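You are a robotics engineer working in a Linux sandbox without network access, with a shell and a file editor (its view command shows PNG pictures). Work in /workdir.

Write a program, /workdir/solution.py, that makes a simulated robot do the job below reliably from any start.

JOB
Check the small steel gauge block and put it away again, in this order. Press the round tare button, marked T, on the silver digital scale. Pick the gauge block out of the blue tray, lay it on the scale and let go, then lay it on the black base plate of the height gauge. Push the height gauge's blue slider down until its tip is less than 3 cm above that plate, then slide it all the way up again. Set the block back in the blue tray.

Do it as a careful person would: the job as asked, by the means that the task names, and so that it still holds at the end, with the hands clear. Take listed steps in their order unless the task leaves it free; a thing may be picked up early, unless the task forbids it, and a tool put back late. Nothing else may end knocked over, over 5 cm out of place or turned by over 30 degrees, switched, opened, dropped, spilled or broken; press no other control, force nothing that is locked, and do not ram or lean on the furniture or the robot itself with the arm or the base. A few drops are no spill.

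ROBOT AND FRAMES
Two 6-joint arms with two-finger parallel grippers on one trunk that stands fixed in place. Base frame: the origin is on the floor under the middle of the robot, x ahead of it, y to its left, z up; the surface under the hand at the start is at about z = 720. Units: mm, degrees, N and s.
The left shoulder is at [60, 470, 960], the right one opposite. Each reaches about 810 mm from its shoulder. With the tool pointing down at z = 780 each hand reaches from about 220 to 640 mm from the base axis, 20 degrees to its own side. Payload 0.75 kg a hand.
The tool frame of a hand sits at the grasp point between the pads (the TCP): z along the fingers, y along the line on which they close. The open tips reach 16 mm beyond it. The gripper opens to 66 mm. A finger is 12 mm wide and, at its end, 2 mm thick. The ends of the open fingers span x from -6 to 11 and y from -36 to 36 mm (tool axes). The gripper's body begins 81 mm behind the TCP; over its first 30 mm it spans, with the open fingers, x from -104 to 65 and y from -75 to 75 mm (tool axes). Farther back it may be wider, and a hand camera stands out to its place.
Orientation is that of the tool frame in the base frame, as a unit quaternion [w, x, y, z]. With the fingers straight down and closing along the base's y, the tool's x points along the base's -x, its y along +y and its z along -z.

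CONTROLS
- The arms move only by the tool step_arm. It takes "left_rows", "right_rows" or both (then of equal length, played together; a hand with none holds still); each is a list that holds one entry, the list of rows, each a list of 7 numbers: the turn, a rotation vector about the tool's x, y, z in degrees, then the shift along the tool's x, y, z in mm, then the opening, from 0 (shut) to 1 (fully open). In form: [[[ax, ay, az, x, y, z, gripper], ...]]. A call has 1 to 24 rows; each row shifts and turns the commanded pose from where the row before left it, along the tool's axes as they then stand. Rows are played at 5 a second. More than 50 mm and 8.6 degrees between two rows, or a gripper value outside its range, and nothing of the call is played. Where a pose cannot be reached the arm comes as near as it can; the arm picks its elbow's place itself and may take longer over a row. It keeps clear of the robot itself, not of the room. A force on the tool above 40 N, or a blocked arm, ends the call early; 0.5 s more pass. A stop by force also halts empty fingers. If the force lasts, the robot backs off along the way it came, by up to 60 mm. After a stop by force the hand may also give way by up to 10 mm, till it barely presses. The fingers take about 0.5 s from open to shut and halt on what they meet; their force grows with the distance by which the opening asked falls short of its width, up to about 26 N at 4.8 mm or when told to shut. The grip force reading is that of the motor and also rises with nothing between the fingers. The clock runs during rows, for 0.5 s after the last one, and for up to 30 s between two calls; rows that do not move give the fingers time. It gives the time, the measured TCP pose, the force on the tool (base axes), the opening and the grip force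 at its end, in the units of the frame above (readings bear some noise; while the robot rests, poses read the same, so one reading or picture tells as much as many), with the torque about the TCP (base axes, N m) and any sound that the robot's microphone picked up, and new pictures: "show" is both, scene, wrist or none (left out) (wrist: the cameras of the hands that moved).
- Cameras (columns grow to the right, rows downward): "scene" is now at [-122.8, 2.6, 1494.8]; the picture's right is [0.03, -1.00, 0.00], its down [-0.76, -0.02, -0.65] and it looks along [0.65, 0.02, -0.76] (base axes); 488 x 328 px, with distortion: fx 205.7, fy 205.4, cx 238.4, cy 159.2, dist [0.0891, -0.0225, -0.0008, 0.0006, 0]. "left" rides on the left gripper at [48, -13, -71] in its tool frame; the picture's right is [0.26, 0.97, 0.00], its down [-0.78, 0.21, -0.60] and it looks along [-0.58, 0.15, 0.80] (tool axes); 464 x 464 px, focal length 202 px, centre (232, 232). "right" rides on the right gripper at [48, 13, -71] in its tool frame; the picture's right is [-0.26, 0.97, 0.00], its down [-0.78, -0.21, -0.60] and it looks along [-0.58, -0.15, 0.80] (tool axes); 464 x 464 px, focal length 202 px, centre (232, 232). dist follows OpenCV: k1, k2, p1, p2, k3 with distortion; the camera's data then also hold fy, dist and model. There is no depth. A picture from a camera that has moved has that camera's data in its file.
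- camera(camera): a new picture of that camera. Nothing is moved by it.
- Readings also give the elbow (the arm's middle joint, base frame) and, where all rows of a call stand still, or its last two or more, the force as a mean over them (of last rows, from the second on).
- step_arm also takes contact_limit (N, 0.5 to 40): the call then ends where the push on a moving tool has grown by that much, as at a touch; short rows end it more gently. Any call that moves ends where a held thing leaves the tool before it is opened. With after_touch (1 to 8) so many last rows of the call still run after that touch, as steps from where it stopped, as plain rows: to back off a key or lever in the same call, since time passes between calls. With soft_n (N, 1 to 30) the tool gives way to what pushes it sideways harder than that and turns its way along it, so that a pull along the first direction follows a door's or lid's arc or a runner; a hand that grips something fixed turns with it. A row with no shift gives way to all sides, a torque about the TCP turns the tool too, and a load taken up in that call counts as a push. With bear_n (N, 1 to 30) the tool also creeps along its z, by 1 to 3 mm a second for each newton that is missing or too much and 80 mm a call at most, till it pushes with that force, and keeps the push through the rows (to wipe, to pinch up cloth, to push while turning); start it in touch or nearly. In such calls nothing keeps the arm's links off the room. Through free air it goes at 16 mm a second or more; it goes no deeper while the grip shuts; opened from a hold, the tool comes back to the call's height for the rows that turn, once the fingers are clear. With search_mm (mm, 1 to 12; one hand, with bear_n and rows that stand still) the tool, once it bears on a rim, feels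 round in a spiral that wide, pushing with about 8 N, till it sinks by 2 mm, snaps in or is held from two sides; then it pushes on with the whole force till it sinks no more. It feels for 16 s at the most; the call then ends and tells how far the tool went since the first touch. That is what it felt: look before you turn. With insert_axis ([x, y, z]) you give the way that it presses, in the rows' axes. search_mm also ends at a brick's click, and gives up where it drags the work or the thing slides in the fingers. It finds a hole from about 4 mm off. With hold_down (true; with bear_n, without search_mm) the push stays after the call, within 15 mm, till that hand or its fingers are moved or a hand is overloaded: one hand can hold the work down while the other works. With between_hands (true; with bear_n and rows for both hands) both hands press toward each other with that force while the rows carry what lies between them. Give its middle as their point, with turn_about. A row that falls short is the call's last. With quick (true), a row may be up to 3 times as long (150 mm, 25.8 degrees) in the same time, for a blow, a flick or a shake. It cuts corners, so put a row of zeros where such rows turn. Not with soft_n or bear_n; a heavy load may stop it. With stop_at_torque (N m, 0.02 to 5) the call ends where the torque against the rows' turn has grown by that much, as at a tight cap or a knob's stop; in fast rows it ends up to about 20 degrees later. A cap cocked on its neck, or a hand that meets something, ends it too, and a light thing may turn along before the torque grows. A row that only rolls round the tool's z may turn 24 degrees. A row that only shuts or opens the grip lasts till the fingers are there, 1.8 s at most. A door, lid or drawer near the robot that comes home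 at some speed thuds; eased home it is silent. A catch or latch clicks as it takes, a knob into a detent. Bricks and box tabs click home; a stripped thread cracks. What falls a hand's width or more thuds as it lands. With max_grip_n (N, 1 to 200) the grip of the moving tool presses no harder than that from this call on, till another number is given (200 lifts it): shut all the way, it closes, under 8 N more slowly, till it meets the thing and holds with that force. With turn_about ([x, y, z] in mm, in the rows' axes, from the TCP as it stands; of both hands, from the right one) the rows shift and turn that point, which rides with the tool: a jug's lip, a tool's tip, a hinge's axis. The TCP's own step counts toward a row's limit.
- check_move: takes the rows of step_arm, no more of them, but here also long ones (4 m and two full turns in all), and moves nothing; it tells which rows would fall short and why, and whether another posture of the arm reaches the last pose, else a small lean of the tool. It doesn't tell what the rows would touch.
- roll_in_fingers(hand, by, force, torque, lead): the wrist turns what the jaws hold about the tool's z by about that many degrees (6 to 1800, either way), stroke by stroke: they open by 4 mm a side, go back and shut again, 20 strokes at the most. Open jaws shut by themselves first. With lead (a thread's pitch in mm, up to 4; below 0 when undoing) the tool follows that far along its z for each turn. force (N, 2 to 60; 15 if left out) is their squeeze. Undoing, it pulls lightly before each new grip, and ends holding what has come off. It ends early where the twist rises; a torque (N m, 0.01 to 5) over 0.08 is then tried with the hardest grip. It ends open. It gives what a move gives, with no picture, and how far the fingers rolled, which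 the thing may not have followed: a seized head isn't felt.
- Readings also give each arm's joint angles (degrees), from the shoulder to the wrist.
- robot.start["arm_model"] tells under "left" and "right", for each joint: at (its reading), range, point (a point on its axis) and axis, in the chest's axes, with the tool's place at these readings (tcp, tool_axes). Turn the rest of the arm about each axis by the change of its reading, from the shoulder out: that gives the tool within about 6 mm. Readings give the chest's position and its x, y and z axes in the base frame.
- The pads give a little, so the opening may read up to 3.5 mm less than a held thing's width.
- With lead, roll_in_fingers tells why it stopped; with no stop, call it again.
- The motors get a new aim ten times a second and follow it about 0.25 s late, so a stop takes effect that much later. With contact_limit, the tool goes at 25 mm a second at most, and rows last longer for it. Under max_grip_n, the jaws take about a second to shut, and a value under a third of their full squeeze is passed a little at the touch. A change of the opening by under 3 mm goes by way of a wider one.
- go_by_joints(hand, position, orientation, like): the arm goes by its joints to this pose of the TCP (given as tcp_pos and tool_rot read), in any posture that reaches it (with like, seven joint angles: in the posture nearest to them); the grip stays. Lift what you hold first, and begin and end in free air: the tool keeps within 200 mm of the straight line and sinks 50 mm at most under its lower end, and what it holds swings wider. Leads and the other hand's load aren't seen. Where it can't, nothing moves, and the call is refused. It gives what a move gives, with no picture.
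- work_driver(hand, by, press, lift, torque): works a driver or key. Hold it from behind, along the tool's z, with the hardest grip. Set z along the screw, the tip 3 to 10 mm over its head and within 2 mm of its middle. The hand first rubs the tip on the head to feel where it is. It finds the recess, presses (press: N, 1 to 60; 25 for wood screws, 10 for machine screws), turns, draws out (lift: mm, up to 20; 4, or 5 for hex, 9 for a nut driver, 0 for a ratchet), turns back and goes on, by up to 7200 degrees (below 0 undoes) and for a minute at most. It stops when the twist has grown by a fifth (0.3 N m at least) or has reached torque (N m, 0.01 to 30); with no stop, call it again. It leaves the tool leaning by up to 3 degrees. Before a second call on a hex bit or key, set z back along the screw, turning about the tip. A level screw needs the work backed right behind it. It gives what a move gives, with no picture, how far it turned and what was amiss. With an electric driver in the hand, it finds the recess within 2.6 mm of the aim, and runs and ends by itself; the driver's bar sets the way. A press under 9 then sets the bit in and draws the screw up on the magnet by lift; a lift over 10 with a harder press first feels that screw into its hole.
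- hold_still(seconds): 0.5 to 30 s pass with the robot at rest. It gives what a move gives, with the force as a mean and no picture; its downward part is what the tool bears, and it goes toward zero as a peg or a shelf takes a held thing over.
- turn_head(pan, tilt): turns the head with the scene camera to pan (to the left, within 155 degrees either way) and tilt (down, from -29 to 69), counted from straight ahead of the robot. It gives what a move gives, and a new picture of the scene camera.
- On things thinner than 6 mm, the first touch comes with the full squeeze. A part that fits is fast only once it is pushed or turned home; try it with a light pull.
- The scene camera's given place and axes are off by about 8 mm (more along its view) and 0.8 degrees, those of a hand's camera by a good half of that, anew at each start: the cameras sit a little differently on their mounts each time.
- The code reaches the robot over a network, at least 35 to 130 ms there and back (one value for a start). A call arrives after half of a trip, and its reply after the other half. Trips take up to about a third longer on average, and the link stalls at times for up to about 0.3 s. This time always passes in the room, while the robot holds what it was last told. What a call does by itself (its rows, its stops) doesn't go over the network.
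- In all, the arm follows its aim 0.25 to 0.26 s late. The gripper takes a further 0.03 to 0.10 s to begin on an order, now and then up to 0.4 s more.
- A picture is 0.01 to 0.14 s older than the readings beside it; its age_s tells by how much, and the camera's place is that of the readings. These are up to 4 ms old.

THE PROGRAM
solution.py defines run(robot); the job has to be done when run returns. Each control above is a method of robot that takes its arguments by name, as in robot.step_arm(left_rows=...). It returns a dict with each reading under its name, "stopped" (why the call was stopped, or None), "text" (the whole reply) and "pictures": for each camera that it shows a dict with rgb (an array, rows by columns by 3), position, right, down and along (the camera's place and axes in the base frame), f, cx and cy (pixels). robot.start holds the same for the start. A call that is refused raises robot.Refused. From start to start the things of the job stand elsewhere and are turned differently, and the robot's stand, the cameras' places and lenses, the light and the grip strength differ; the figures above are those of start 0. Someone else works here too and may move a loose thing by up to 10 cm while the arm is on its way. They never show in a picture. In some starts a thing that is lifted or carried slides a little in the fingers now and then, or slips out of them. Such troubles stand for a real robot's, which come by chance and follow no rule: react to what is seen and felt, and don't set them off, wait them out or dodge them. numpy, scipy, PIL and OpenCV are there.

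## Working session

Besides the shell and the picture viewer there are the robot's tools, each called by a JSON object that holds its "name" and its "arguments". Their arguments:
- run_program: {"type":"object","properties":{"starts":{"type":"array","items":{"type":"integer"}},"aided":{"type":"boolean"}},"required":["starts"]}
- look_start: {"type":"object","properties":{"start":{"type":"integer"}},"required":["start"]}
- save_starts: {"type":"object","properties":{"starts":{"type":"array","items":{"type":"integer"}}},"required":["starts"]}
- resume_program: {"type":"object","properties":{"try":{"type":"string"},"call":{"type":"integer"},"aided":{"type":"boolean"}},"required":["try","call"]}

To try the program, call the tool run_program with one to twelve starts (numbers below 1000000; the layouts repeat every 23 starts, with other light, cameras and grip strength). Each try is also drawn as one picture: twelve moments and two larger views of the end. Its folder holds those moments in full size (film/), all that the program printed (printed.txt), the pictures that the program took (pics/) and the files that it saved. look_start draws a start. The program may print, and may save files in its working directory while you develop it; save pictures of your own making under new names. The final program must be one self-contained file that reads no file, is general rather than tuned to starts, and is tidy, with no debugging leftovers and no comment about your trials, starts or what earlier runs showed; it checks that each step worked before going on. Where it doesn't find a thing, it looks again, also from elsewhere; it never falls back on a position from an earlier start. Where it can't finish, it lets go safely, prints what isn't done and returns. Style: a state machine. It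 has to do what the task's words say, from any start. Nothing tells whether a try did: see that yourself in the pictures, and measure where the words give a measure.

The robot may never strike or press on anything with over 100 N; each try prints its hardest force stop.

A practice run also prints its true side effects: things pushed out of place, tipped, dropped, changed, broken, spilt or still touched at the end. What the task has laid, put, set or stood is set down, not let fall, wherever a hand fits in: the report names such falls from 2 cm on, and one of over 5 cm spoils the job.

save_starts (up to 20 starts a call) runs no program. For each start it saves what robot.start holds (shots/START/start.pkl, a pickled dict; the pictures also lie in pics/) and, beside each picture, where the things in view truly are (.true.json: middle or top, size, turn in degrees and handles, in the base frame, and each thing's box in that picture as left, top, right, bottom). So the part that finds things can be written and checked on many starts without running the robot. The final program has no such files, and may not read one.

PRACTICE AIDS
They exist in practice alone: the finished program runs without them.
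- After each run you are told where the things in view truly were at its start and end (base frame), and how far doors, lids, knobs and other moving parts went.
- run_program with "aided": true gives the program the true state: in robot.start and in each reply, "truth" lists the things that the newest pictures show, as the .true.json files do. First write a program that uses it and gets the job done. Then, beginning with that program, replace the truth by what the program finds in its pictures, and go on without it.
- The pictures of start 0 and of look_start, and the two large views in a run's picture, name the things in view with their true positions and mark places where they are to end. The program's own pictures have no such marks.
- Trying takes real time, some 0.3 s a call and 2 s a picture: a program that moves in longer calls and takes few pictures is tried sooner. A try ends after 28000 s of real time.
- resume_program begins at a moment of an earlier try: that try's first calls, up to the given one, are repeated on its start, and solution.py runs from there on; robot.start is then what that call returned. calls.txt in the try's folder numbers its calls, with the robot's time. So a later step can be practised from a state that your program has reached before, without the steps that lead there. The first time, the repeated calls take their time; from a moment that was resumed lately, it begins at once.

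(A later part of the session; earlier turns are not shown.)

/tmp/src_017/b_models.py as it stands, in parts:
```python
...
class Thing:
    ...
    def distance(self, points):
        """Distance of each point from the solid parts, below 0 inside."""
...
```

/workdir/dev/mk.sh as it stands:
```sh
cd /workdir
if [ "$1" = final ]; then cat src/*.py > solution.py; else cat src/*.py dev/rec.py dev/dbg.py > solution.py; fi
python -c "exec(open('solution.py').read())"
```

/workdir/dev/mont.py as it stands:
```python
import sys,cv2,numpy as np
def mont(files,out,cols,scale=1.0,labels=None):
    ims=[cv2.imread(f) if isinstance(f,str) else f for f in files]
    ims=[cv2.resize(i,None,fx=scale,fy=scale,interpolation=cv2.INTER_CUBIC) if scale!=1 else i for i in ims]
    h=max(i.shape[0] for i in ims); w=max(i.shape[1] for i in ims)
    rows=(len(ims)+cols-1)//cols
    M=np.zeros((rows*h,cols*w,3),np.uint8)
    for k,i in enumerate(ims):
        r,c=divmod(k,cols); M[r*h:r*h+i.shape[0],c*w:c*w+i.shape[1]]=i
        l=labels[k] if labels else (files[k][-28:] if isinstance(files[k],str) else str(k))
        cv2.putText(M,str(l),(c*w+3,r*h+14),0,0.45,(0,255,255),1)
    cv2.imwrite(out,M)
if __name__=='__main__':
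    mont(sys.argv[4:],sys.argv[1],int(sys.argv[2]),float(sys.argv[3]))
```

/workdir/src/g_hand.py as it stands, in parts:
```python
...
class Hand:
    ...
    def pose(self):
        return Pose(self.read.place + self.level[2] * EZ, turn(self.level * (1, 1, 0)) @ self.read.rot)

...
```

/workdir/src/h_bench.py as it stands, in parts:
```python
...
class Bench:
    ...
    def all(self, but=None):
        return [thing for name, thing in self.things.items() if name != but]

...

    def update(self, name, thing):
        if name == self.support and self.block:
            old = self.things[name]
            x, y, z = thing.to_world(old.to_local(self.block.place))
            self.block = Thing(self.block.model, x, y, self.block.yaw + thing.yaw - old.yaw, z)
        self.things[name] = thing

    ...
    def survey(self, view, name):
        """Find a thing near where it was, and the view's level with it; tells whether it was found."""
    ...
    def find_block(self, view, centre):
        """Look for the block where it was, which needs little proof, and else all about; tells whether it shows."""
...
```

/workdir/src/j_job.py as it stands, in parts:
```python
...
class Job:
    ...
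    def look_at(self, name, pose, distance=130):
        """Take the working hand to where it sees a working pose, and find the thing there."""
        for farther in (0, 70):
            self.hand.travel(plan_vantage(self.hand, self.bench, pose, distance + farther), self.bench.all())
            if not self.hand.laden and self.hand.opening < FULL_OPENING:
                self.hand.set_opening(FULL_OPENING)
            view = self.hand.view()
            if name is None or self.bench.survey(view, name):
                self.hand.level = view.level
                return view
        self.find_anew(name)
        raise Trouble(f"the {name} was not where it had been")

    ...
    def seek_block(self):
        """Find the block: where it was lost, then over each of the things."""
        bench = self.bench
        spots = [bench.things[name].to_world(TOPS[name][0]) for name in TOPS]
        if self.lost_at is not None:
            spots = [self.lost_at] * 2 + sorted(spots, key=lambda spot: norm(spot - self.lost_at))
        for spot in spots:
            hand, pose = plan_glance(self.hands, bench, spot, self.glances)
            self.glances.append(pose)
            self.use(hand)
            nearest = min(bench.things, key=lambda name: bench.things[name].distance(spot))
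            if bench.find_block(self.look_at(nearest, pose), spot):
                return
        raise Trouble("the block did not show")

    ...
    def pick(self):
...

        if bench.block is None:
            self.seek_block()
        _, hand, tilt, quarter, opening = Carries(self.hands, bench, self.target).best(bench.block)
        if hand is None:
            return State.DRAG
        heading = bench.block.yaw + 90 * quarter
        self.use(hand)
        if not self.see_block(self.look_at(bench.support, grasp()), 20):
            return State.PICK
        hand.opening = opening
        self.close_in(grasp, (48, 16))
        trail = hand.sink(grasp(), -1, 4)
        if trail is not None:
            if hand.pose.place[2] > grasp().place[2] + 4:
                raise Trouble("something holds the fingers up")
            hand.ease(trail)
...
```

```bash
cd /workdir; cat src/g_hand.py src/i_plan.py
```

```text
# ---------------------------------------------------------------- a hand

class Trouble(Exception):
    """A step did not go as it should."""


class Hand:
    """One arm and gripper; its poses are the readings set right by the level of its last look."""

    def __init__(self, robot, side):
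        self.robot, self.side = robot, side
        self.arm = Arm(side)
        self.level = np.zeros(3)
        self.opening = FULL_OPENING
        self.laden = False
        self.note(robot.start)
        self.mount = Mount(robot.start["pictures"][side], self.read)

    def note(self, reply):
        self.reply = reply
        w, x, y, z = reply[f"{self.side}_tool_rot"]
        self.read = Pose(reply[f"{self.side}_tcp_pos"], Rotation.from_quat([x, y, z, w]).as_matrix())
        self.width = reply[f"{self.side}_grip_width"]
        self.finger_force = reply[f"{self.side}_finger_force"]
        self.upward_force = reply[f"{self.side}_contact_force"][2]
        self.clicked = "click" in str(reply.get("heard"))

    @property
    def pose(self):
        return Pose(self.read.place + self.level[2] * EZ, turn(self.level * (1, 1, 0)) @ self.read.rot)

    def as_read(self, pose):
        return Pose(pose.place - self.level[2] * EZ, turn(self.level * (-1, -1, 0)) @ pose.rot)

    def joints(self, pose):
        return self.arm.joints(self.as_read(pose))

    def follow(self, path, rest=1, **options):
        """Play a path of poses, then some rows at rest; returns why it was cut short, or None."""
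        poses = [self.read] + [self.as_read(pose) for pose in path]
        steps = [[*turn_vector(a.rot.T @ b.rot), *a.to_local(b.place)] for a, b in zip(poses, poses[1:])]
        rows = [[*map(float, step), self.opening / FULL_OPENING] for step in steps + [[0] * 6] * rest]
        for first in range(0, len(rows), 24):
            self.note(self.robot.step_arm(**{f"{self.side}_rows": [rows[first:first + 24]]}, **options))
            if self.reply["stopped"]:
                break
        return self.reply["stopped"]

    def move(self, path, rest=1):
        stopped = self.follow(path, rest)
        if self.laden and self.width < 5:
            raise Trouble("the block slipped out of the fingers")
        if stopped:
            raise Trouble(f"the {self.side} arm was stopped: {stopped}")

    def settle(self, pose, across, upright=6.0, step=25):
        """Go straight to a pose, and correct until the readings are that near to it."""
        for _ in range(6):
            miss = pose.place - self.pose.place
            if norm(miss[:2]) < across and abs(miss[2]) < upright and norm(turn_vector(pose.rot @ self.pose.rot.T)) < 2.5:
                return
            self.move(self.pose.line_to(pose, step))
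        if norm(pose.place - self.pose.place) > across + upright + 6:
            raise Trouble(f"the {self.side} hand did not get to its place")

    def sink(self, goal, beyond, push, click=False):
        """Sink in short steps on the upright line through the goal, and at most that far beyond it.

        Ends at a touch: when the force has grown by push, the tool stays behind its command, or it clicks.
        Returns how far the tool then trails its command, or None if it met nothing.
        """
        trail, free = 0.0, 6.0
        while (left := self.pose.place[2] - goal.place[2]) > -beyond:
            aim = goal.raised(left - np.clip(left / 2, 2.5, 6))
            self.move([aim])
            short = self.pose.place[2] - aim.place[2]
            trail = max(short + (trail if short > 1 else 0), 0) if self.upward_force > 2 else 0
            if self.upward_force > free + push or trail > push + (1 if left < 4 else 12) or (click and self.clicked):
                return trail
            if short < 1 and left > 6:
                free = max(free, self.upward_force)
        return None

    def ease(self, trail):
        """Take the press off what the tool bears on."""
        self.move([self.pose.raised(trail + 3)])

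    def set_opening(self, opening):
        self.opening = opening
        self.follow([], rest=4)

    def picture(self):
        self.follow([], show="wrist")
        return self.reply["pictures"][self.side]

    def measure_mount(self):
        self.mount.measure(self.picture(), self.width)

    def view(self):
        picture = self.picture()
        view = View(picture, self.read.rot @ self.mount.rot, self.read.to_world(self.mount.eye), self.read.place,
                    self.mount.blind(picture, self.width, self.laden))
        view.level = self.level
        return view

    def outline(self, pose, opening):
        """Points on the hand and along the underside of the forearm."""
        elbow, wrist = self.arm.elbow_and_wrist(self.arm.joints(pose))
        return np.vstack([pose.to_world(hand_points(round(opening))), np.linspace(elbow, wrist, 8) - 45 * EZ])

    def strain(self, poses, things, opening):
        """How ill these working poses suit the arm: 0 is at ease, infinite is out of the question."""
        spare = min(self.arm.spare(self.joints(pose)) for pose in poses)
        if spare < 1:
            return math.inf
        room = math.inf
        for pose in poses:
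            points = self.outline(pose, opening)
            far = np.linalg.norm(pose.to_local(points) * (1, 0, 1) - FINGERTIP, axis=1)
            room = min(room, (clearances(points, things, BENCH) * 80 / np.clip(far, 1, 80))[far > 25].min())
        if room < 4:
            return math.inf
        return (max(10 - spare, 0) / 5) ** 2 + (max(25 - room, 0) / 10) ** 2

    def route(self, goal, things):
        """The most direct way to a pose that keeps clear of the things."""
        start, step = self.pose, 25 if self.laden else 42
        tall = max(things, key=lambda thing: thing.model.edges["at"][:, 2].max(), default=PLATFORM)

        def room(pose):
            return clearances(self.outline(pose, max(self.opening, self.width)), things, CLUTTER_TOP).min()

        def via(pose, back, height):
            away = (pose.place - tall.place) * (1, 1, 0)
            return self.arm.within_reach(pose.raised(height - pose.place[2]).shifted(back * away / max(norm(away), 1)))

        def margin(path):
            joints = np.array([self.joints(pose) for pose in [start] + path])
            if np.abs(np.diff(joints, axis=0)).max() > 25:
                return -math.inf
            if min(map(self.arm.spare, joints)) < min(self.arm.spare(joints[0]), 0):
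                return -math.inf
            return min(room(pose) - min(25, *(r - 2 + 0.25 * norm(pose.place - end.place) for end, r in ends))
                       for pose in path)

        def paths():
            yield start.line_to(goal, step)
            top = max(start.place[2], goal.place[2])
            for lift, back in sorted(itertools.product((0, 30, 80, 160, 290), (0, 60, 130)), key=sum):
                a, b = via(start, back, top + lift), via(goal, back, top + lift)
                for middle in (a.line_to(b, step), self.arm.swing(a, b, step)):
                    yield start.line_to(a, step) + middle + b.line_to(goal, step)

        ends = [(start, room(start)), (goal, room(goal))]
        best, best_margin = None, -12
        for path in paths():
            found = margin(path)
            if found >= 0:
                return path
            if found > best_margin:
                best, best_margin = path, found
        if best is None:
            raise Trouble(f"there is no clear way for the {self.side} hand")
        return best

    def travel(self, goal, things):
        path = self.route(goal, things)
        self.move([pose for a, b in zip([self.pose] + path, path) for pose in a.line_to(b, 48, 8.4)])
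        self.settle(goal, 10, 12)


# ---------------------------------------------------------------- choosing poses

TILTS = (8, 14, 20, 25, 30, 36, 42)
TIP_GAP = 3.5
SLIDE = 70.0
FORK_OPENING = 30.0
# How the block is held: its model, the tool's tilt, quarter turns, opening and height over the planned one.
Grip = collections.namedtuple("Grip", "model tilt quarter opening height")
# How the fingers straddle the slider's tab: their heading from the gauge's, their tilt and their roll.
Fork = collections.namedtuple("Fork", "bearing tilt roll")


def grip_pose(place, heading, tilt):
    """The pads over a place on a level surface, with the fingertips just clear of it."""
    rot = pointing(heading, tilt)
    pose = Pose(place - rot @ PAD, rot)
    return pose.raised(place[2] + TIP_GAP - pose.to_world(TIP_CORNERS)[:, 2].min())


def touch_pose(point, heading, tilt):
    """The foremost corner of the shut fingers on a point."""
    rot = pointing(heading, tilt)
    return Pose(point - rot @ (TIP_CORNERS[1] - 1.5 * EX), rot)


def button_pose(scale, heading, tilt):
    return touch_pose(scale.to_world(BUTTON), heading, tilt)


def drag_pose(block, heading, tilt):
    return touch_pose(block.to_world(block.model.half * (0, 0, 2)), heading, tilt)


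def fork_pose(gauge, travel, bearing, tilt, roll):
    """The fingers above and below the slider's tab, when it is that far down."""
    rot = pointing(gauge.yaw + bearing, tilt, roll)
    tab = gauge.to_world(TAB - 2 * EY - travel * EZ)
    return Pose(tab - rot @ (FINGERTIP - 7 * EZ), rot)


def fork_play(tilt):
    """How far the forked fingers move from the middle before one of them meets the tab."""
    pitch = math.radians(abs(90 - tilt))
    return (FORK_OPENING / 2 - 10 * math.sin(pitch)) / math.cos(pitch) - TAB_HALF[2]


def lifting_tilt(hand, gauge, travel, bearing, roll, slope):
    """The fork's tilt at that travel for a given slope of the upper arm.

    Far out the shoulder can hold the slider's weight but not raise it, so the wrist does the lifting.
    """
    tilts = np.arange(110, 45, -8)
    slopes = [hand.joints(fork_pose(gauge, travel, bearing, tilt, roll))[1] for tilt in tilts]
    return float(np.interp(slope, np.maximum.accumulate(slopes), tilts))


def wrist_cost(hand, pose):
    twist, _, roll = hand.joints(pose)[3:]
    return (twist / 120) ** 2 + (roll / 120) ** 2


def cheapest(options, what):
    """The option, a tuple that begins with its cost, that costs least."""
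    best = min(options, key=lambda option: option[0], default=(math.inf,))
    if best[0] == math.inf:
        raise Trouble(f"no hand can get at {what}")
    return best


def plan_press(hands, bench):
    """Hand, heading and tilt for the tare button."""
    def options():
        for hand, tilt, heading in itertools.product(hands, TILTS, span(120, 15)):
            pose = button_pose(bench.things["scale"], heading, tilt)
            cost = hand.strain([pose.raised(-8), pose.raised(45)], bench.all(but="scale"), 0)
            yield cost + (tilt / 25) ** 2 + wrist_cost(hand, pose), hand, heading, tilt

    return cheapest(options(), "the tare button")[1:]


def tip_room(bench, pose, opening):
    """How near the fingers pass to a wall on their way down to a pose."""
    points = hand_points(round(opening))
    points = pose.to_world(points[points[:, 2] > -30])
    floor = points[:, 2].min()
    points = np.vstack([points + height * EZ for height in range(0, 40, 6)])
    return clearances(points[points[:, 2] > floor + 7], bench.all(), 0).min()


def grip_cost(hand, bench, pose, opening):
    """What it takes to bring the open fingers down to a pose, past the walls and the tare button."""
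    room = tip_room(bench, pose, opening)
    if room < 6:
        return math.inf
    tips = pose.to_world(grid((-1, 10), (-opening / 2 - 1, opening / 2 + 1), [16]))
    button = np.linalg.norm(tips - bench.things["scale"].to_world(BUTTON), axis=1).min()
    if button < 14:
        return math.inf
    return hand.strain([pose, pose.raised(45)], bench.all(), opening) + 4 * ramp(room, 10, 6) + 4 * ramp(button, 24, 14)


def hidden_share(hand, bench, block, pose):
    """How much of the block the things hide from the hand's camera at a pose."""
    points = block.to_world(grid((-1, 0, 1), (-1, 0, 1), [2]) * block.model.half)
    return np.any([thing.hides(points, pose.to_world(hand.mount.eye)) for thing in bench.all()], axis=0).mean()


def grasp_options(hand, bench, block, tilt):
    """Ways to grip the block: cost, quarter turns from its long axis, opening."""
    for quarter in range(4):
        pose = grip_pose(block.place, block.yaw + 90 * quarter, tilt)
        if hand.arm.spare(hand.joints(pose)) > 1 and hidden_share(hand, bench, block, pose.raised(16)) < 0.2:
            for play in (24, 14):
                opening = 2 * block.model.half[1 - quarter % 2] + play
                cost = grip_cost(hand, bench, pose, opening) + wrist_cost(hand, pose)
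                yield cost + 0.6 * (quarter % 2) + (24 - play) / 8, quarter, opening


def lay_options(hand, bench, name, tilt, quarter, opening):
    """Ways to lay the block on a thing: cost, place on the thing, heading."""
    thing, (centre, half) = bench.things[name], BEDS[name]
    free_x, free_y = np.subtract(half, 26)
    toward = thing.place - hand.arm.shoulder
    headings = math.degrees(math.atan2(toward[1], toward[0])) + span(60, 20)
    if name == "tray":
        headings = thing.yaw + 90 * quarter + np.array([0, 180, 20, -20, 160, 200, 90, 270])
    for shift, heading in itertools.product(grid(span(free_x, free_x / 2), span(free_y, free_y / 2), [0]), headings):
        pose = grip_pose(thing.to_world(centre + shift), heading, tilt)
        askew = abs(wrap(heading - 90 * quarter - thing.yaw, 180)) / 20 if name == "tray" else 0
        under_tip = 3 * ramp(norm((centre + shift - TIP)[:2]), 34, 20) if name == "gauge" else 0
        cost = (norm(shift) / 50) ** 2 + askew + under_tip + wrist_cost(hand, pose)
        yield cost, pose, centre + shift, heading


def plan_lay(hand, bench, name, tilt, quarter, opening):
    """The best way to lay the block on a thing: cost, place on the thing, heading."""
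    best = (math.inf, None, None)
    for cost, pose, spot, heading in sorted(lay_options(hand, bench, name, tilt, quarter, opening), key=lambda o: o[0]):
        if cost < best[0]:
            cost += grip_cost(hand, bench, pose, opening)
            if cost < best[0]:
                best = cost, spot, heading
    return best


class Carries:
    """The ways to carry the block to the named thing; the first of the hands is preferred."""

    def __init__(self, hands, bench, name):
        self.hands, self.bench = hands, bench
        self.lay_cost = functools.cache(lambda hand, *grip: plan_lay(hand, bench, name, *grip)[0])

    def best(self, block):
        """Cost, hand, tilt, quarter turns and opening with which the block can be both picked and laid."""
        options = [(math.inf, None, None, None, None)]
        for (rank, hand), tilt in itertools.product(enumerate(self.hands), TILTS):
            cost, *grip = min(grasp_options(hand, self.bench, block, tilt), default=(math.inf,))
            if cost < math.inf:
                options.append((cost + self.lay_cost(hand, tilt, *grip) + (tilt / 35) ** 2 + 6 * rank, hand, tilt, *grip))
        return min(options, key=lambda option: option[0])


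def free_shifts(bench, distance):
    """The shifts of that length which the block can make on what it lies on."""
    block = bench.block
    ring = block.to_world(grid(span(1, 0.5), span(1, 1), [0]) * block.model.half + 8 * EZ)
    nearest = min(bench.all(), key=lambda thing: thing.distance(block.place))
    for angle in nearest.yaw + np.arange(0, 360, 22.5):
        shift = distance * yawed(angle) @ EX
        room = [clearances(ring + share * shift, bench.all(), 0).min() for share in np.linspace(0, 1, 9)]
        if min(room) > min(room[0], 2) - 2 and bench.lies_on(bench.support, block.place + shift, BEDS):
            yield shift


def plan_drag(hands, bench, name):
    """Hand, heading, tilt and shift with which a fingertip drags the block to where it can be picked up."""
    block, carries = bench.block, Carries(hands, bench, name)

    def way_cost(hand, way):
        cost = hand.strain(way, bench.all(), 0)
        return cost if cost == math.inf else cost + 12 * ramp(min(tip_room(bench, p, 0) for p in way), 8, -1) ** 2

    def touches():
        for (rank, hand), tilt, heading in itertools.product(enumerate(hands), (3, *TILTS), span(140, 20)):
            pose = drag_pose(block, heading, tilt)
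            cost = way_cost(hand, [pose, pose.raised(45)]) + wrist_cost(hand, pose) + (tilt / 30) ** 2 + 3 * rank
            yield cost + 8 * hidden_share(hand, bench, block, pose.raised(55)), hand, heading, tilt

    def options(shift):
        carry = carries.best(block.moved(*shift[:2]))[0]
        for cost, hand, heading, tilt in best_touches if carry < math.inf else ():
            way = [drag_pose(block, heading, tilt).shifted(share * shift) for share in (0.33, 0.67, 1)]
            yield cost + carry + way_cost(hand, way), hand, heading, tilt, shift

    best_touches = sorted(touches(), key=lambda touch: touch[0])[:12]
    for distance in (32, 55, 85, 125):
        found = [option for shift in free_shifts(bench, distance) for option in options(shift) if option[0] < math.inf]
        if found:
            break
    return cheapest(found, "the block")[1:]


def rank_hands(hands, bench):
    """The hands, with the one first that best reaches all three places of the block."""
    return sorted(hands, key=lambda hand: sum(
        min(min(plan_lay(hand, bench, name, tilt, 0, 44)[0] + (tilt / 35) ** 2 for tilt in TILTS[::2]), 50)
        for name in BEDS))


def plan_fork(hands, bench):
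    """Hand, and bearing, tilt and roll, for pushing the slider down and lifting it again."""
    gauge = bench.things["gauge"]

    def strain(hand, travel, *style):
        pose = fork_pose(gauge, travel, *style)
        things = bench.all(but="gauge") + [gauge.moved(dtravel=travel - gauge.travel)]
        return hand.strain([pose, pose.backed(70)], things, 50)

    def options():
        for hand, bearing, tilt, roll in itertools.product(hands, range(0, 101, 10), (55, 62, 70, 78), (90, -90)):
            cost = sum(strain(hand, travel, bearing, tilt, roll) for travel in (SLIDE + 12, -12))
            if cost < math.inf:
                lowest = fork_pose(gauge, SLIDE - 5, bearing, tilt, roll)
                last_tilt = lifting_tilt(hand, gauge, -15, bearing, roll, hand.joints(lowest)[1])
                cost += strain(hand, -15, bearing, last_tilt, roll) + wrist_cost(hand, lowest) / 2
                yield cost + ((tilt - 72) / 15) ** 2 + ((bearing - 50) / 60) ** 2, hand, Fork(bearing, tilt, roll)

    return cheapest(options(), "the slider")[1:]


def plan_vantage(hand, bench, pose, distance):
    """A pose about that far off a working pose, from which the hand's camera sees it."""
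    options = []
    for back, up in ((1, 0), (0.7, 0.4), (0.4, 0.7), (0, 0.9), (0.6, 0), (0, 0.6)):
        vantage = pose.backed(back * distance).raised(up * distance)
        options.append((hand.strain([vantage], bench.all(), FULL_OPENING) + 3 * (1 - back), vantage))
    return cheapest(options, "a place to look from")[1]


def plan_glance(hands, bench, place, tried):
    """Hand and pose from which to look for the block about a place, other than from the tried directions."""
    def options():
        for (rank, hand), tilt, heading in itertools.product(enumerate(hands), TILTS[::2], span(90, 30)):
            pose = grip_pose(place, heading, tilt)
            cost = hand.strain([pose.backed(130)], bench.all(), FULL_OPENING) + wrist_cost(hand, pose)
            cost += sum(6 * ramp(norm(pose.backed(200).place - old.backed(200).place), 120, 0) for old in tried)
            yield cost + (tilt / 25) ** 2 + 3 * rank, hand, pose

    return cheapest(options(), "the block")[1:]
```

```bash
cd /workdir; ls runs/019_start14 | tr '\n' ' '; echo; ls runs/019_start18 | tr '\n' ' '; echo; ls runs/019_start3 | tr '\n' ' '; echo; cat runs/019_start14/printed.txt | head -40; cat dev/dbg.py
```

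```text
01ov.jpg 02ov.jpg 03ov.jpg 04sv.jpg 05fb.jpg 06sv.jpg 07fb.jpg 08fb.jpg 09fb.jpg 10sv.jpg 11fb.jpg 12sv.jpg 13fb.jpg 14fb.jpg 15fb.jpg 16sv.jpg 17fb.jpg 18sv.jpg 19fb.jpg 20fb.jpg 21fb.jpg 22sv.jpg 23tr.jpg 24sv.jpg 25fb.jpg 26sv.jpg 27fb.jpg 28fb.jpg 29fb.jpg 30sv.jpg 31fb.jpg 32fb.jpg 33sv.jpg 34fb.jpg 35fb.jpg 36sv.jpg 37fb.jpg 38fb.jpg 39fb.jpg 40fb.jpg 41sv.jpg 42tr.jpg 43sv.jpg 44fb.jpg 45sv.jpg 46fb.jpg 47fb.jpg 48fb.jpg 49sv.jpg 50fb.jpg 51sv.jpg 52fb.jpg 53fb.jpg 54fb.jpg 55sv.jpg 56tr.jpg 57sv.jpg 58fb.jpg calls.txt film film.png log.pkl pics printed.txt solution.py trace.txt views.pkl 
01ov.jpg 02ov.jpg 03ov.jpg 04sv.jpg 05fb.jpg 06sv.jpg 07fb.jpg 08fb.jpg 09fb.jpg 10sv.jpg 11fb.jpg 12sv.jpg 13fb.jpg 14fb.jpg 15fb.jpg 16fb.jpg 17sv.jpg 18tr.jpg 19sv.jpg 20fb.jpg 21sv.jpg 22fb.jpg 23fb.jpg 24fb.jpg 25sv.jpg 26fb.jpg 27sv.jpg 28fb.jpg 29fb.jpg 30sv.jpg 31fb.jpg 32sv.jpg 33fb.jpg 34fb.jpg 35fb.jpg 36sv.jpg 37tr.jpg 38sv.jpg 39sv.jpg 40fb.jpg 41sv.jpg 42fb.jpg 43fb.jpg 44fb.jpg 45sv.jpg 46fb.jpg 47sv.jpg 48fb.jpg 49fb.jpg 50fb.jpg 51sv.jpg 52tr.jpg 53sv.jpg 54fb.jpg calls.txt film film.png log.pkl pics printed.txt solution.py trace.txt views.pkl 
01ov.jpg 02ov.jpg 03ov.jpg 04sv.jpg 05fb.jpg 06sv.jpg 07fb.jpg 08fb.jpg 09fb.jpg 10sv.jpg 11fb.jpg 12sv.jpg 13fb.jpg 14fb.jpg 15fb.jpg 16sv.jpg 17fb.jpg 18sv.jpg 19fb.jpg 20fb.jpg 21fb.jpg 22sv.jpg 23fb.jpg 24sv.jpg 25fb.jpg 26fb.jpg 27fb.jpg 28sv.jpg 29tr.jpg 30sv.jpg 31fb.jpg 32sv.jpg 33fb.jpg 34fb.jpg 35sv.jpg 36fb.jpg 37fb.jpg 38fb.jpg 39sv.jpg 40fb.jpg 41sv.jpg 42fb.jpg 43fb.jpg 44fb.jpg 45sv.jpg 46fb.jpg 47sv.jpg 48fb.jpg 49sv.jpg 50fb.jpg 51fb.jpg 52fb.jpg 53sv.jpg 54tr.jpg 55sv.jpg 56fb.jpg 57sv.jpg 58fb.jpg 59fb.jpg 60fb.jpg 61sv.jpg 62fb.jpg 63sv.jpg 64fb.jpg 65fb.jpg 66fb.jpg 67sv.jpg 68tr.jpg 69sv.jpg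 70fb.jpg calls.txt film film.png log.pkl pics printed.txt solution.py trace.txt views.pkl 
Could not pick up the block: the block slipped out of the fingers.
Could not lay the block down: the block slipped out of the fingers.
Could not lay the block down: the block slipped out of the fingers.
Could not pick up the block: the block was not where it had been.
Could not pick up the block: the block was not where it had been.
Could not lay the block down: the block slipped out of the fingers.
The job is done.
_N=[0]
def _wrap(cls,name,after):
    f=getattr(cls,name)
    def g(self,*a,**k):
        pre=(dict(self.things),self.block,self.support,a[0].level.copy()) if cls is Bench else None
        t0=_tm.process_time(); r=f(self,*a,**k); after(self,a,r,pre,_tm.process_time()-t0); return r
    setattr(cls,name,g)
_V=[]
def _enc(t): return None if t is None else ([k for k,m in list(MODELS.items())+list(enumerate(BLOCK_LIES)) if m is t.model][0],*t.place,t.yaw,t.travel)
def _shot(kind):
    def after(b,a,r,pre,dt):
        if kind=='tr' and a[1].model in BLOCK_LIES: return
        v=a[0]; _N[0]+=1; tag=f'{_N[0]:02d}{kind}'
        t={'sv':lambda:b.things[a[1]],'tr':lambda:r,'sl':lambda:b.things['gauge'],'fb':lambda:b.block,'ov':lambda:r}[kind]()
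        ok=r is not None and r is not False
        say(' ',tag,'OK' if ok else 'FAIL',*((_enc(t)[0],t.score,t.seen,t.place,t.yaw,t.travel) if t and ok else ()),'lv',v.level,b.support if kind=='fb' else '',f'{dt:.1f}s')
        things=b.all()+[b.block]
        if kind=='tr' and r: things=[x for x in things if x is not a[1]]+[r]
        if kind=='ov': things=[r]
        _draw(v,things,tag)
        _V.append(dict(tag=tag,rgb=v.rgb,f=v.f,centre=v.centre,rot=v.rot,eye=v.eye,pivot=v.pivot,clear=np.packbits(v.clear),level=pre[3],things={k:_enc(t) for k,t in pre[0].items()},block=_enc(pre[1]),support=pre[2],
            args=[_enc(x) if isinstance(x,Thing) else x for x in a[1:]],result=_enc(t) if ok else None,level_after=v.level,call=len(_R.log)-1))
    return after
for _n,_k in (('survey','sv'),('track','tr'),('measure_slider','sl'),('find_block','fb'),('overview','ov')): _wrap(Bench,_n,_shot(_k))
def _st(h,a,r,pre,dt):
    R=h.reply; s=h.side; x=[l for l in R['text'].split('\n') if not l.startswith(('t:','left_','right_','chest','head','left joints','right joints','stops so far'))]
    say(f'   #{len(_R.log)-1}',s[0],R['t'],len(a[0]),h.pose.place,'miss',(h.pose.place-a[0][-1].place) if a[0] else '','F',R[s+'_contact_force'],'w',h.width,R[s+'_finger_force'],'j',R[s+'_joint angles'][1],*[l[:130] for l in x])
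_wrap(Hand,'follow',_st)
for _n in ('find','tare','pick','drag','lay','check','slide_down','slide_up','clear','recover','seek_block'):
    def _mk(n):
        f=getattr(Job,n)
        def g(self):
            say('==',n,self.step,'call',len(_R.log)-1)
            try: return f(self)
            except Trouble as e: say('!!',str(e)); raise
        setattr(Job,n,g)
    _mk(_n)
for _n in ('plan_press','plan_drag','plan_fork'):
    def _mk(n):
        f=globals()[n]
        def g(*a):
            t0=_tm.process_time(); r=f(*a); say(' ',n,r[0].side,*r[1:],f'{_tm.process_time()-t0:.1f}s'); return r
        globals()[n]=g
    _mk(_n)
_best=Carries.best
def _g(c,b):
    r=_best(c,b)
    if b is c.bench.block: say('  carry',r[0],r[1] and r[1].side,*r[2:])
    return r
Carries.best=_g
_sink=Hand.sink
def _f(h,goal,*a,**k):
    r=_sink(h,goal,*a,**k); say('  sink',r,'miss',h.pose.place-goal.place); return r
Hand.sink=_f
def run(robot):
    global _R
    _R=Rec(robot)
    try: Job(_R).run()
    finally:
        for n,k,r in _R.log[1:]: r.pop('pictures',None)
        _R.dump(); _pk.dump(_V,open('views.pkl','wb'))
```

```bash
cd /workdir; R=runs/019_start14; grep -E "^ +(2[6-9]|3[0-9]|40)(sv|fb|tr)|^==|^!!" $R/trace.txt | sed -n 20,70p | cut -c1-170; python dev/mont.py /workdir/v/m.jpg 3 1 $R/30sv.jpg $R/31fb.jpg $R/32fb.jpg $R/34fb.jpg $R/35fb.jpg $R/37fb.jpg
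```

```text
== lay 2 call 100
!! the block slipped out of the fingers
== recover 2 call 102
== pick 2 call 102
== seek_block 2 call 102
  30sv OK gauge 0.63 0.46 [601.3, -44.8, 720.0] -46.24 1.42 lv [0.5, -4.4, 3.8]  1.4s
  31fb OK 0 0.7 0.63 [476.8, -73.5, 720.0] 85.29 0.0 lv [0.5, -4.4, 3.8] None 12.5s
  32fb FAIL lv [0.5, -4.4, 3.8] None 8.6s
!! the block was not where it had been
== recover 2 call 107
== pick 2 call 107
== seek_block 2 call 107
  33sv OK gauge 0.62 0.64 [611.5, -58.5, 720.0] -48.37 2.78 lv [1.2, -3.7, 6.4]  2.0s
  34fb OK 0 0.59 0.69 [485.1, -83.2, 720.0] 85.6 0.0 lv [1.2, -3.7, 6.4] None 11.4s
  35fb FAIL lv [1.2, -3.7, 6.4] None 9.1s
!! the block was not where it had been
== recover 2 call 112
== pick 2 call 112
== seek_block 2 call 112
  36sv OK gauge 0.61 0.19 [600.9, -34.8, 720.0] -47.13 2.78 lv [-2.1, -1.7, 1.9]  1.9s
  37fb OK 0 0.46 0.54 [475.6, -62.6, 720.0] 85.76 0.0 lv [-2.1, -1.7, 1.9] None 11.2s
  38fb OK 0 0.73 0.69 [479.0, -62.0, 720.0] 85.16 0.0 lv [-2.3, -1.6, -0.7] None 1.3s
  39fb OK 0 0.75 0.7 [480.0, -66.9, 720.0] 84.93 0.0 lv [-2.5, -1.6, -1.7] None 1.7s
  40fb OK 0 0.7 0.68 [481.9, -66.1, 720.0] 84.91 0.0 lv [-2.6, -1.6, -3.7] None 1.0s
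== lay 2 call 129
== check 2 call 146
== pick 3 call 149
== lay 3 call 165
!! the block slipped out of the fingers
== recover 3 call 167
== pick 3 call 167
== seek_block 3 call 167
== lay 3 call 183
== check 3 call 199
== clear 4 call 202
```

View /workdir/v/m.jpg

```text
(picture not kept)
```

```bash
cd /workdir; R=runs/019_start18; grep -E "^ +(2[4-9]|3[0-4])(sv|fb|tr)|^!!" $R/trace.txt | cut -c1-170; grep -E "^ +(4[3-9])(sv|fb|tr)|^!!" runs/019_start3/trace.txt | cut -c1-170; python dev/mont.py /workdir/v/m.jpg 3 0.7 $R/26fb.jpg $R/28fb.jpg $R/29fb.jpg $R/31fb.jpg runs/019_start3/46fb.jpg runs/019_start3/48fb.jpg
```

```text
!! the block slipped out of the fingers
  24fb OK 0 0.65 0.75 [489.8, -84.1, 738.0] -227.64 0.0 lv [1.7, 0.0, -1.9] scale 1.6s
!! the block slipped out of the fingers
  25sv OK scale 0.7 0.87 [470.3, -87.9, 720.0] 1.31 0.0 lv [1.6, -0.1, -2.2]  1.8s
  26fb OK 0 0.76 0.75 [489.1, -84.5, 738.0] 131.61 0.0 lv [1.6, -0.1, -2.2] scale 11.7s
  27sv OK scale 0.68 0.36 [470.6, -84.9, 720.0] 1.29 0.0 lv [2.0, -0.3, -1.8]  0.8s
  28fb OK 0 0.61 0.75 [489.1, -82.2, 738.0] 131.66 0.0 lv [2.0, -0.3, -1.8] scale 0.4s
  29fb FAIL lv [2.0, -0.3, -1.8] scale 7.7s
!! the block was not where it had been
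  30sv OK scale 0.68 0.56 [469.1, -79.9, 720.0] -0.66 0.0 lv [1.5, 3.0, 2.2]  2.0s
  31fb OK 0 0.53 0.73 [402.5, -29.6, 738.0] 127.52 0.0 lv [1.5, 3.0, 2.2] scale 13.4s
  32sv OK scale 0.67 0.74 [471.6, -85.5, 720.0] 1.49 0.0 lv [1.5, -0.4, -2.5]  2.0s
  33fb OK 0 0.51 0.58 [404.6, -37.9, 738.0] 130.16 0.0 lv [1.5, -0.4, -1.1] scale 8.1s
  34fb OK 0 0.63 0.74 [402.3, -37.9, 738.0] 128.18 0.0 lv [1.5, -0.2, -1.9] scale 1.5s
!! the block slipped out of the fingers
!! the block slipped out of the fingers
!! the block slipped out of the fingers
!! the block slipped out of the fingers
!! the block has moved
!! the block slipped out of the fingers
  43fb OK 0 0.67 0.7 [512.0, -6.8, 738.0] 129.35 0.0 lv [1.2, -0.9, 2.4] scale 0.9s
  44fb OK 0 0.73 0.75 [513.8, -7.4, 738.0] 131.06 0.0 lv [1.3, -0.8, 3.1] scale 0.9s
!! the block slipped out of the fingers
  45sv OK scale 0.72 0.49 [468.8, 17.0, 720.0] -0.65 0.0 lv [1.4, -1.9, -0.9]  2.0s
  46fb FAIL lv [1.4, -1.9, -0.9] scale 10.3s
  47sv OK scale 0.69 0.46 [472.9, 13.6, 720.0] 1.18 0.0 lv [2.9, -0.3, -2.0]  1.7s
  48fb OK 0 0.69 0.58 [502.1, 32.1, 738.0] 97.41 0.0 lv [2.9, -0.3, -2.0] scale 11.4s
  49sv OK scale 0.67 0.86 [468.8, 17.3, 720.0] -0.95 0.0 lv [2.0, -1.2, -2.3]  1.5s
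!! the block slipped out of the fingers
```

View /workdir/v/m.jpg

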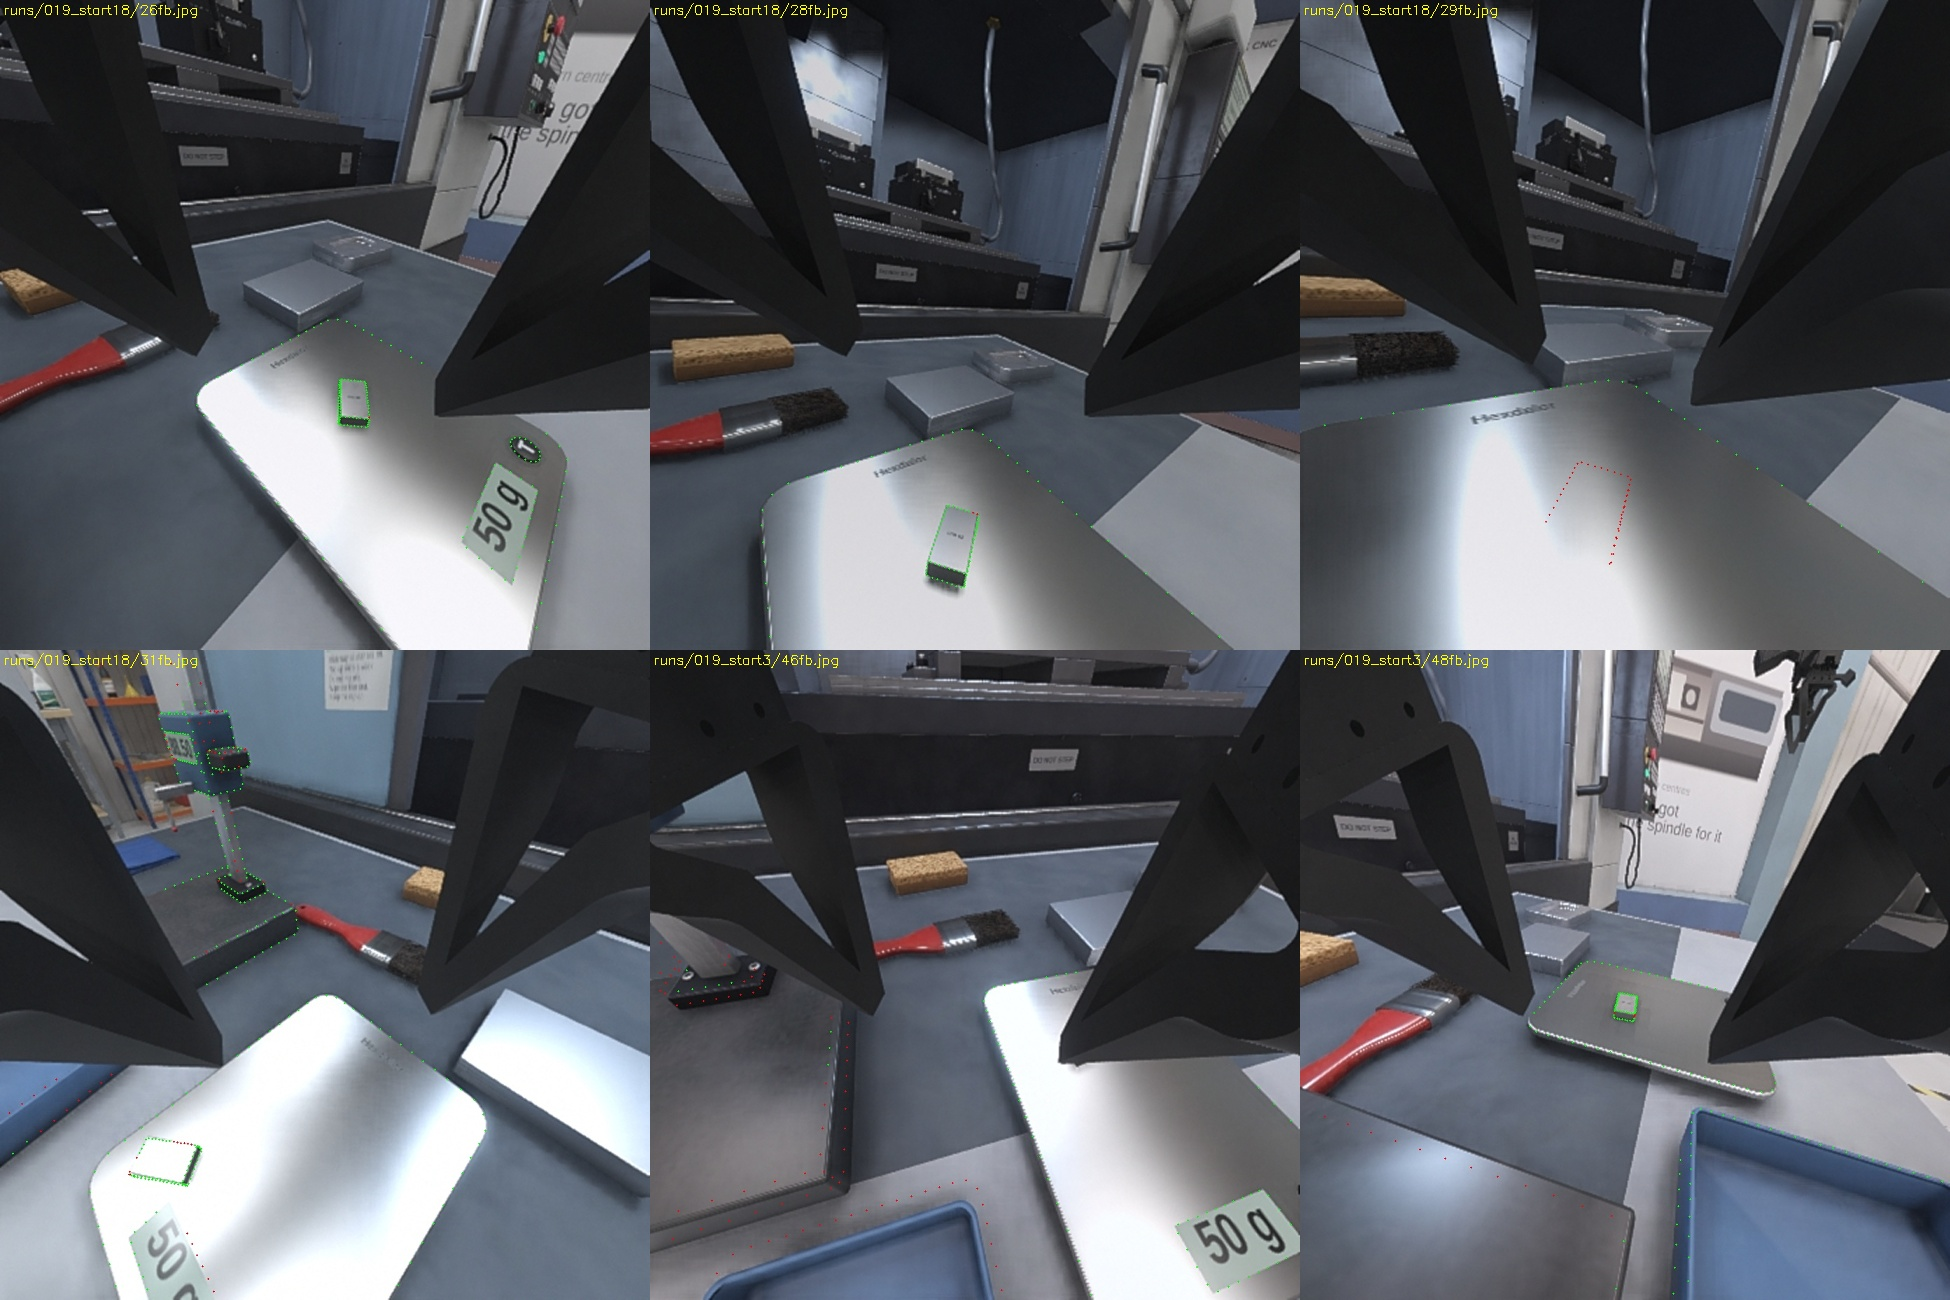

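```bash
cd /workdir; cat > /tmp/e.py <<'EOF'
import sys; sys.path.insert(0,'dev'); from ed import *
sub('h_bench','''    def update(self, name, thing):
        if name == self.support and self.block:
''','''    def nearest(self, place):
        return min(self.things, key=lambda name: self.things[name].distance(place))

    @property
    def landmark(self):
        """The name of the thing that the block's place is reckoned from."""
        return self.support or self.nearest(self.block.place)

    def update(self, name, thing):
        if self.block and name == self.landmark:
''')
sub('j_job','''        """Take the working hand to where it sees a working pose, and find the thing there."""''',
'''        """Take the working hand to where it sees a working pose, and find the thing if the pose is at it."""''')
sub('j_job','''            if name is None or self.bench.survey(view, name):''','''            if self.bench.survey(view, name) or self.bench.things[name].distance(pose.place) > 35:''')
sub('j_job','''            nearest = min(bench.things, key=lambda name: bench.things[name].distance(spot))
            if bench.find_block(self.look_at(nearest, pose), spot):''','''            if bench.find_block(self.look_at(bench.nearest(spot), pose), spot):''')
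s=open('src/j_job.py').read().replace('self.look_at(bench.support,','self.look_at(bench.landmark,'); open('src/j_job.py','w').write(s)
sub('i_plan','''    nearest = min(bench.all(), key=lambda thing: thing.distance(block.place))
    for angle in nearest.yaw + np.arange(0, 360, 22.5):''','''    for angle in bench.things[bench.landmark].yaw + np.arange(0, 360, 22.5):''')
EOF
python /tmp/e.py; grep -n "landmark" src/*.py; cat dev/x_drop.py; cat dev/rec.py; cat dev/sum.py
```

```text
src/h_bench.py:48:    def landmark(self):
src/h_bench.py:53:        if self.block and name == self.landmark:
src/i_plan.py:169:    for angle in bench.things[bench.landmark].yaw + np.arange(0, 360, 22.5):
src/j_job.py:225:        if not self.see_block(self.look_at(bench.landmark, grasp()), 20):
src/j_job.py:252:        if not self.see_block(self.look_at(bench.landmark, touch()), 20):
src/j_job.py:264:        self.see_block(self.look_at(bench.landmark, touch()), 20)
src/j_job.py:302:        self.see_block(self.look_at(bench.landmark, self.hand.pose.raised(-45)), 20)
import random as _rnd
STEPS[1:]=[("scale",State.PICK,"scale"),("gauge",State.PICK,"gauge"),("tray",State.PICK,"tray"),("clear",State.CLEAR,None)]
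_J=[]; _done=collections.Counter()
_init=Job.__init__
def _i(self,robot): _init(self,robot); _J.append(self); _rnd.seed(str(robot.start['left_tcp_pos'])+str(robot.start['right_tcp_pos'])+str(robot.start['left_contact_force']))
Job.__init__=_i
_move=Hand.move
def _m(h,path,rest=1):
    j=_J[0]
    if h.laden and len(path)>5 and _done[j.step]<1 and norm((path[-1].place-h.pose.place)[:2])>60:
        _done[j.step]+=1; k=_rnd.randint(0,len(path)-1); path=path[:k+2]
        poses=[h.read]+[h.as_read(p) for p in path]
        rows=[[*map(float,[*turn_vector(a.rot.T@b.rot),*a.to_local(b.place)]),0.0 if i<k else (h.width+14)/66] for i,(a,b) in enumerate(zip(poses,poses[1:]))][:24]
        h.note(h.robot.step_arm(**{f'{h.side}_rows':[rows+[rows[-1][6:] and [0]*6+[(h.width+14)/66]]][:24]}))
        say('  DROP',k,h.pose.place); h.set_opening(0)
        raise Trouble('the block slipped out of the fingers')
    return _move(h,path,rest)
Hand.move=_m

# ---- development only: recording
import pickle as _pk, time as _tm
class Rec:
    def __init__(s,robot): s._r=robot; s.log=[('start',{},robot.start)]; s.start=robot.start; s.Refused=robot.Refused
    def __getattr__(s,n):
        f=getattr(s._r,n)
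        def g(**k):
            r=f(**k); s.log.append((n,k,r)); return r
        return g
    def dump(s): _pk.dump(s.log,open('log.pkl','wb'))
def _draw(v,things,name):
    s=2; im=cv2.resize(np.ascontiguousarray(v.rgb[:,:,::-1]),None,fx=s,fy=s,interpolation=cv2.INTER_CUBIC)
    things=[t for t in things if t]
    for t in things:
        i,n,to,f=v.matches(t,None,[o for o in things if o is not t],1.0)
        for u,ff in zip(v.pixels(t.to_world(t.edge_places()[i])),f): cv2.circle(im,tuple(np.rint((u+.5)*s-.5).astype(int)),1,(0,255,0) if ff>.3 else (0,0,255),-1)
    cv2.imwrite(name+'.jpg',np.ascontiguousarray(im[::-1,::-1]) if v.width==v.height else im)
_F=None
def say(*a):
    global _F
    _F=_F or open('trace.txt','w')
    print(*[np.round(x,1).tolist() if isinstance(x,np.ndarray) else round(float(x),2) if isinstance(x,(float,np.floating)) else x for x in a],file=_F,flush=True)
import sys,glob,re,numpy as np
for d in sorted(glob.glob(f'/workdir/runs/{sys.argv[1]}_*'),key=lambda s:int(s.split('start')[-1])):
    try: T=open(d+'/trace.txt').read().split('\n')
    except Exception: print(d,'no trace'); continue
    out=[];st='';mx={};t=0
    for l in T:
        if l.startswith('=='):
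            st=l.split()[1]
            if st not in('recover',): out.append('|'+{'slide_down':'DN','slide_up':'UP','seek_block':'seek'}.get(st,st))
        elif l.startswith('!!'): out.append('!!'+l[3:50]+'!!')
        elif (m:=re.match(r'\s+(\d+)(\w\w) (OK|FAIL)(?: (\S+) (\S+))?',l)):
            ok=m[3]=='OK'
            if not ok: out.append(f'{m[1]}{m[2]}X')
            elif len(sys.argv)>2 or float(m[5])<0.5 or (m[4] in '12'): out.append(f'{m[1]}{m[2]}{"" if m[4] not in "12" else "L"+m[4]}{m[5][1:4]}')
        elif (m:=re.match(r'\s+sink (\S+) miss \[(.*)\]',l)): out.append('s%+.0f'%eval(m[2])[2]+('n' if m[1]=='None' else ''))
        elif (m:=re.search(r'#\d+ . (\S+) .*F \[(.*?)\]',l)):
            t=float(m[1]); F=np.linalg.norm(eval(m[2]))
            if F>34: out.append(f'F{F:.0f}')
            if 'heard' in l and 'click' not in l: out.append(l[l.index('heard'):][:30])
    print(d.split('/')[-1],f'{t:.0f}s',' '.join(out)[:900])
```

```bash
cd /workdir; sh dev/mk.sh final; awk 'length>120{print FILENAME": "FNR": "length}' src/*.py; python -m pyflakes solution.py 2>&1 | head; python - <<'EOF'
import ast,re,collections
s=open('solution.py').read()
t=ast.parse(s)
names=collections.Counter(re.findall(r'[A-Za-z_]\w*',s))
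for n in ast.walk(t):
    if isinstance(n,(ast.FunctionDef,ast.ClassDef)) and names[n.name]<2: print('unused def',n.name)
    if isinstance(n,ast.Name) and isinstance(n.ctx,ast.Store) and names[n.id]<2: print('unused',n.id,n.lineno)
    if isinstance(n,ast.Attribute) and isinstance(n.ctx,ast.Store) and names[n.attr]<2: print('unused attr',n.attr,n.lineno)
EOF
grep -n -B1 -A1 -E '^$' solution.py | head -0; python - <<'EOF'
L=open('/workdir/solution.py').read().split('\n')
for i,l in enumerate(L):
    if l and not l.startswith(' '):
        k=0
        while i-k-1>=0 and L[i-k-1]=='': k+=1
        if k>2 or (l.startswith(('def ','class ','# ---','@')) and k==1 and not L[i-2].startswith('# ---')): print(i+1,k,l[:60])
EOF
```

```text
src/e_camera.py: 21: 122
src/g_hand.py: 62: 122
src/h_bench.py: 25: 124
src/h_bench.py: 137: 122
src/h_bench.py: 143: 122
src/i_plan.py: 161: 122
python3.13: No module named pyflakes
221 3 TRAY_FLOOR, TRAY_RIM, PAN_TOP, PLATE_TOP = 4.0, 35.0, 18.0, 
263 1 # ----------------------------------------------------------
527 3 # ----------------------------------------------------------
```

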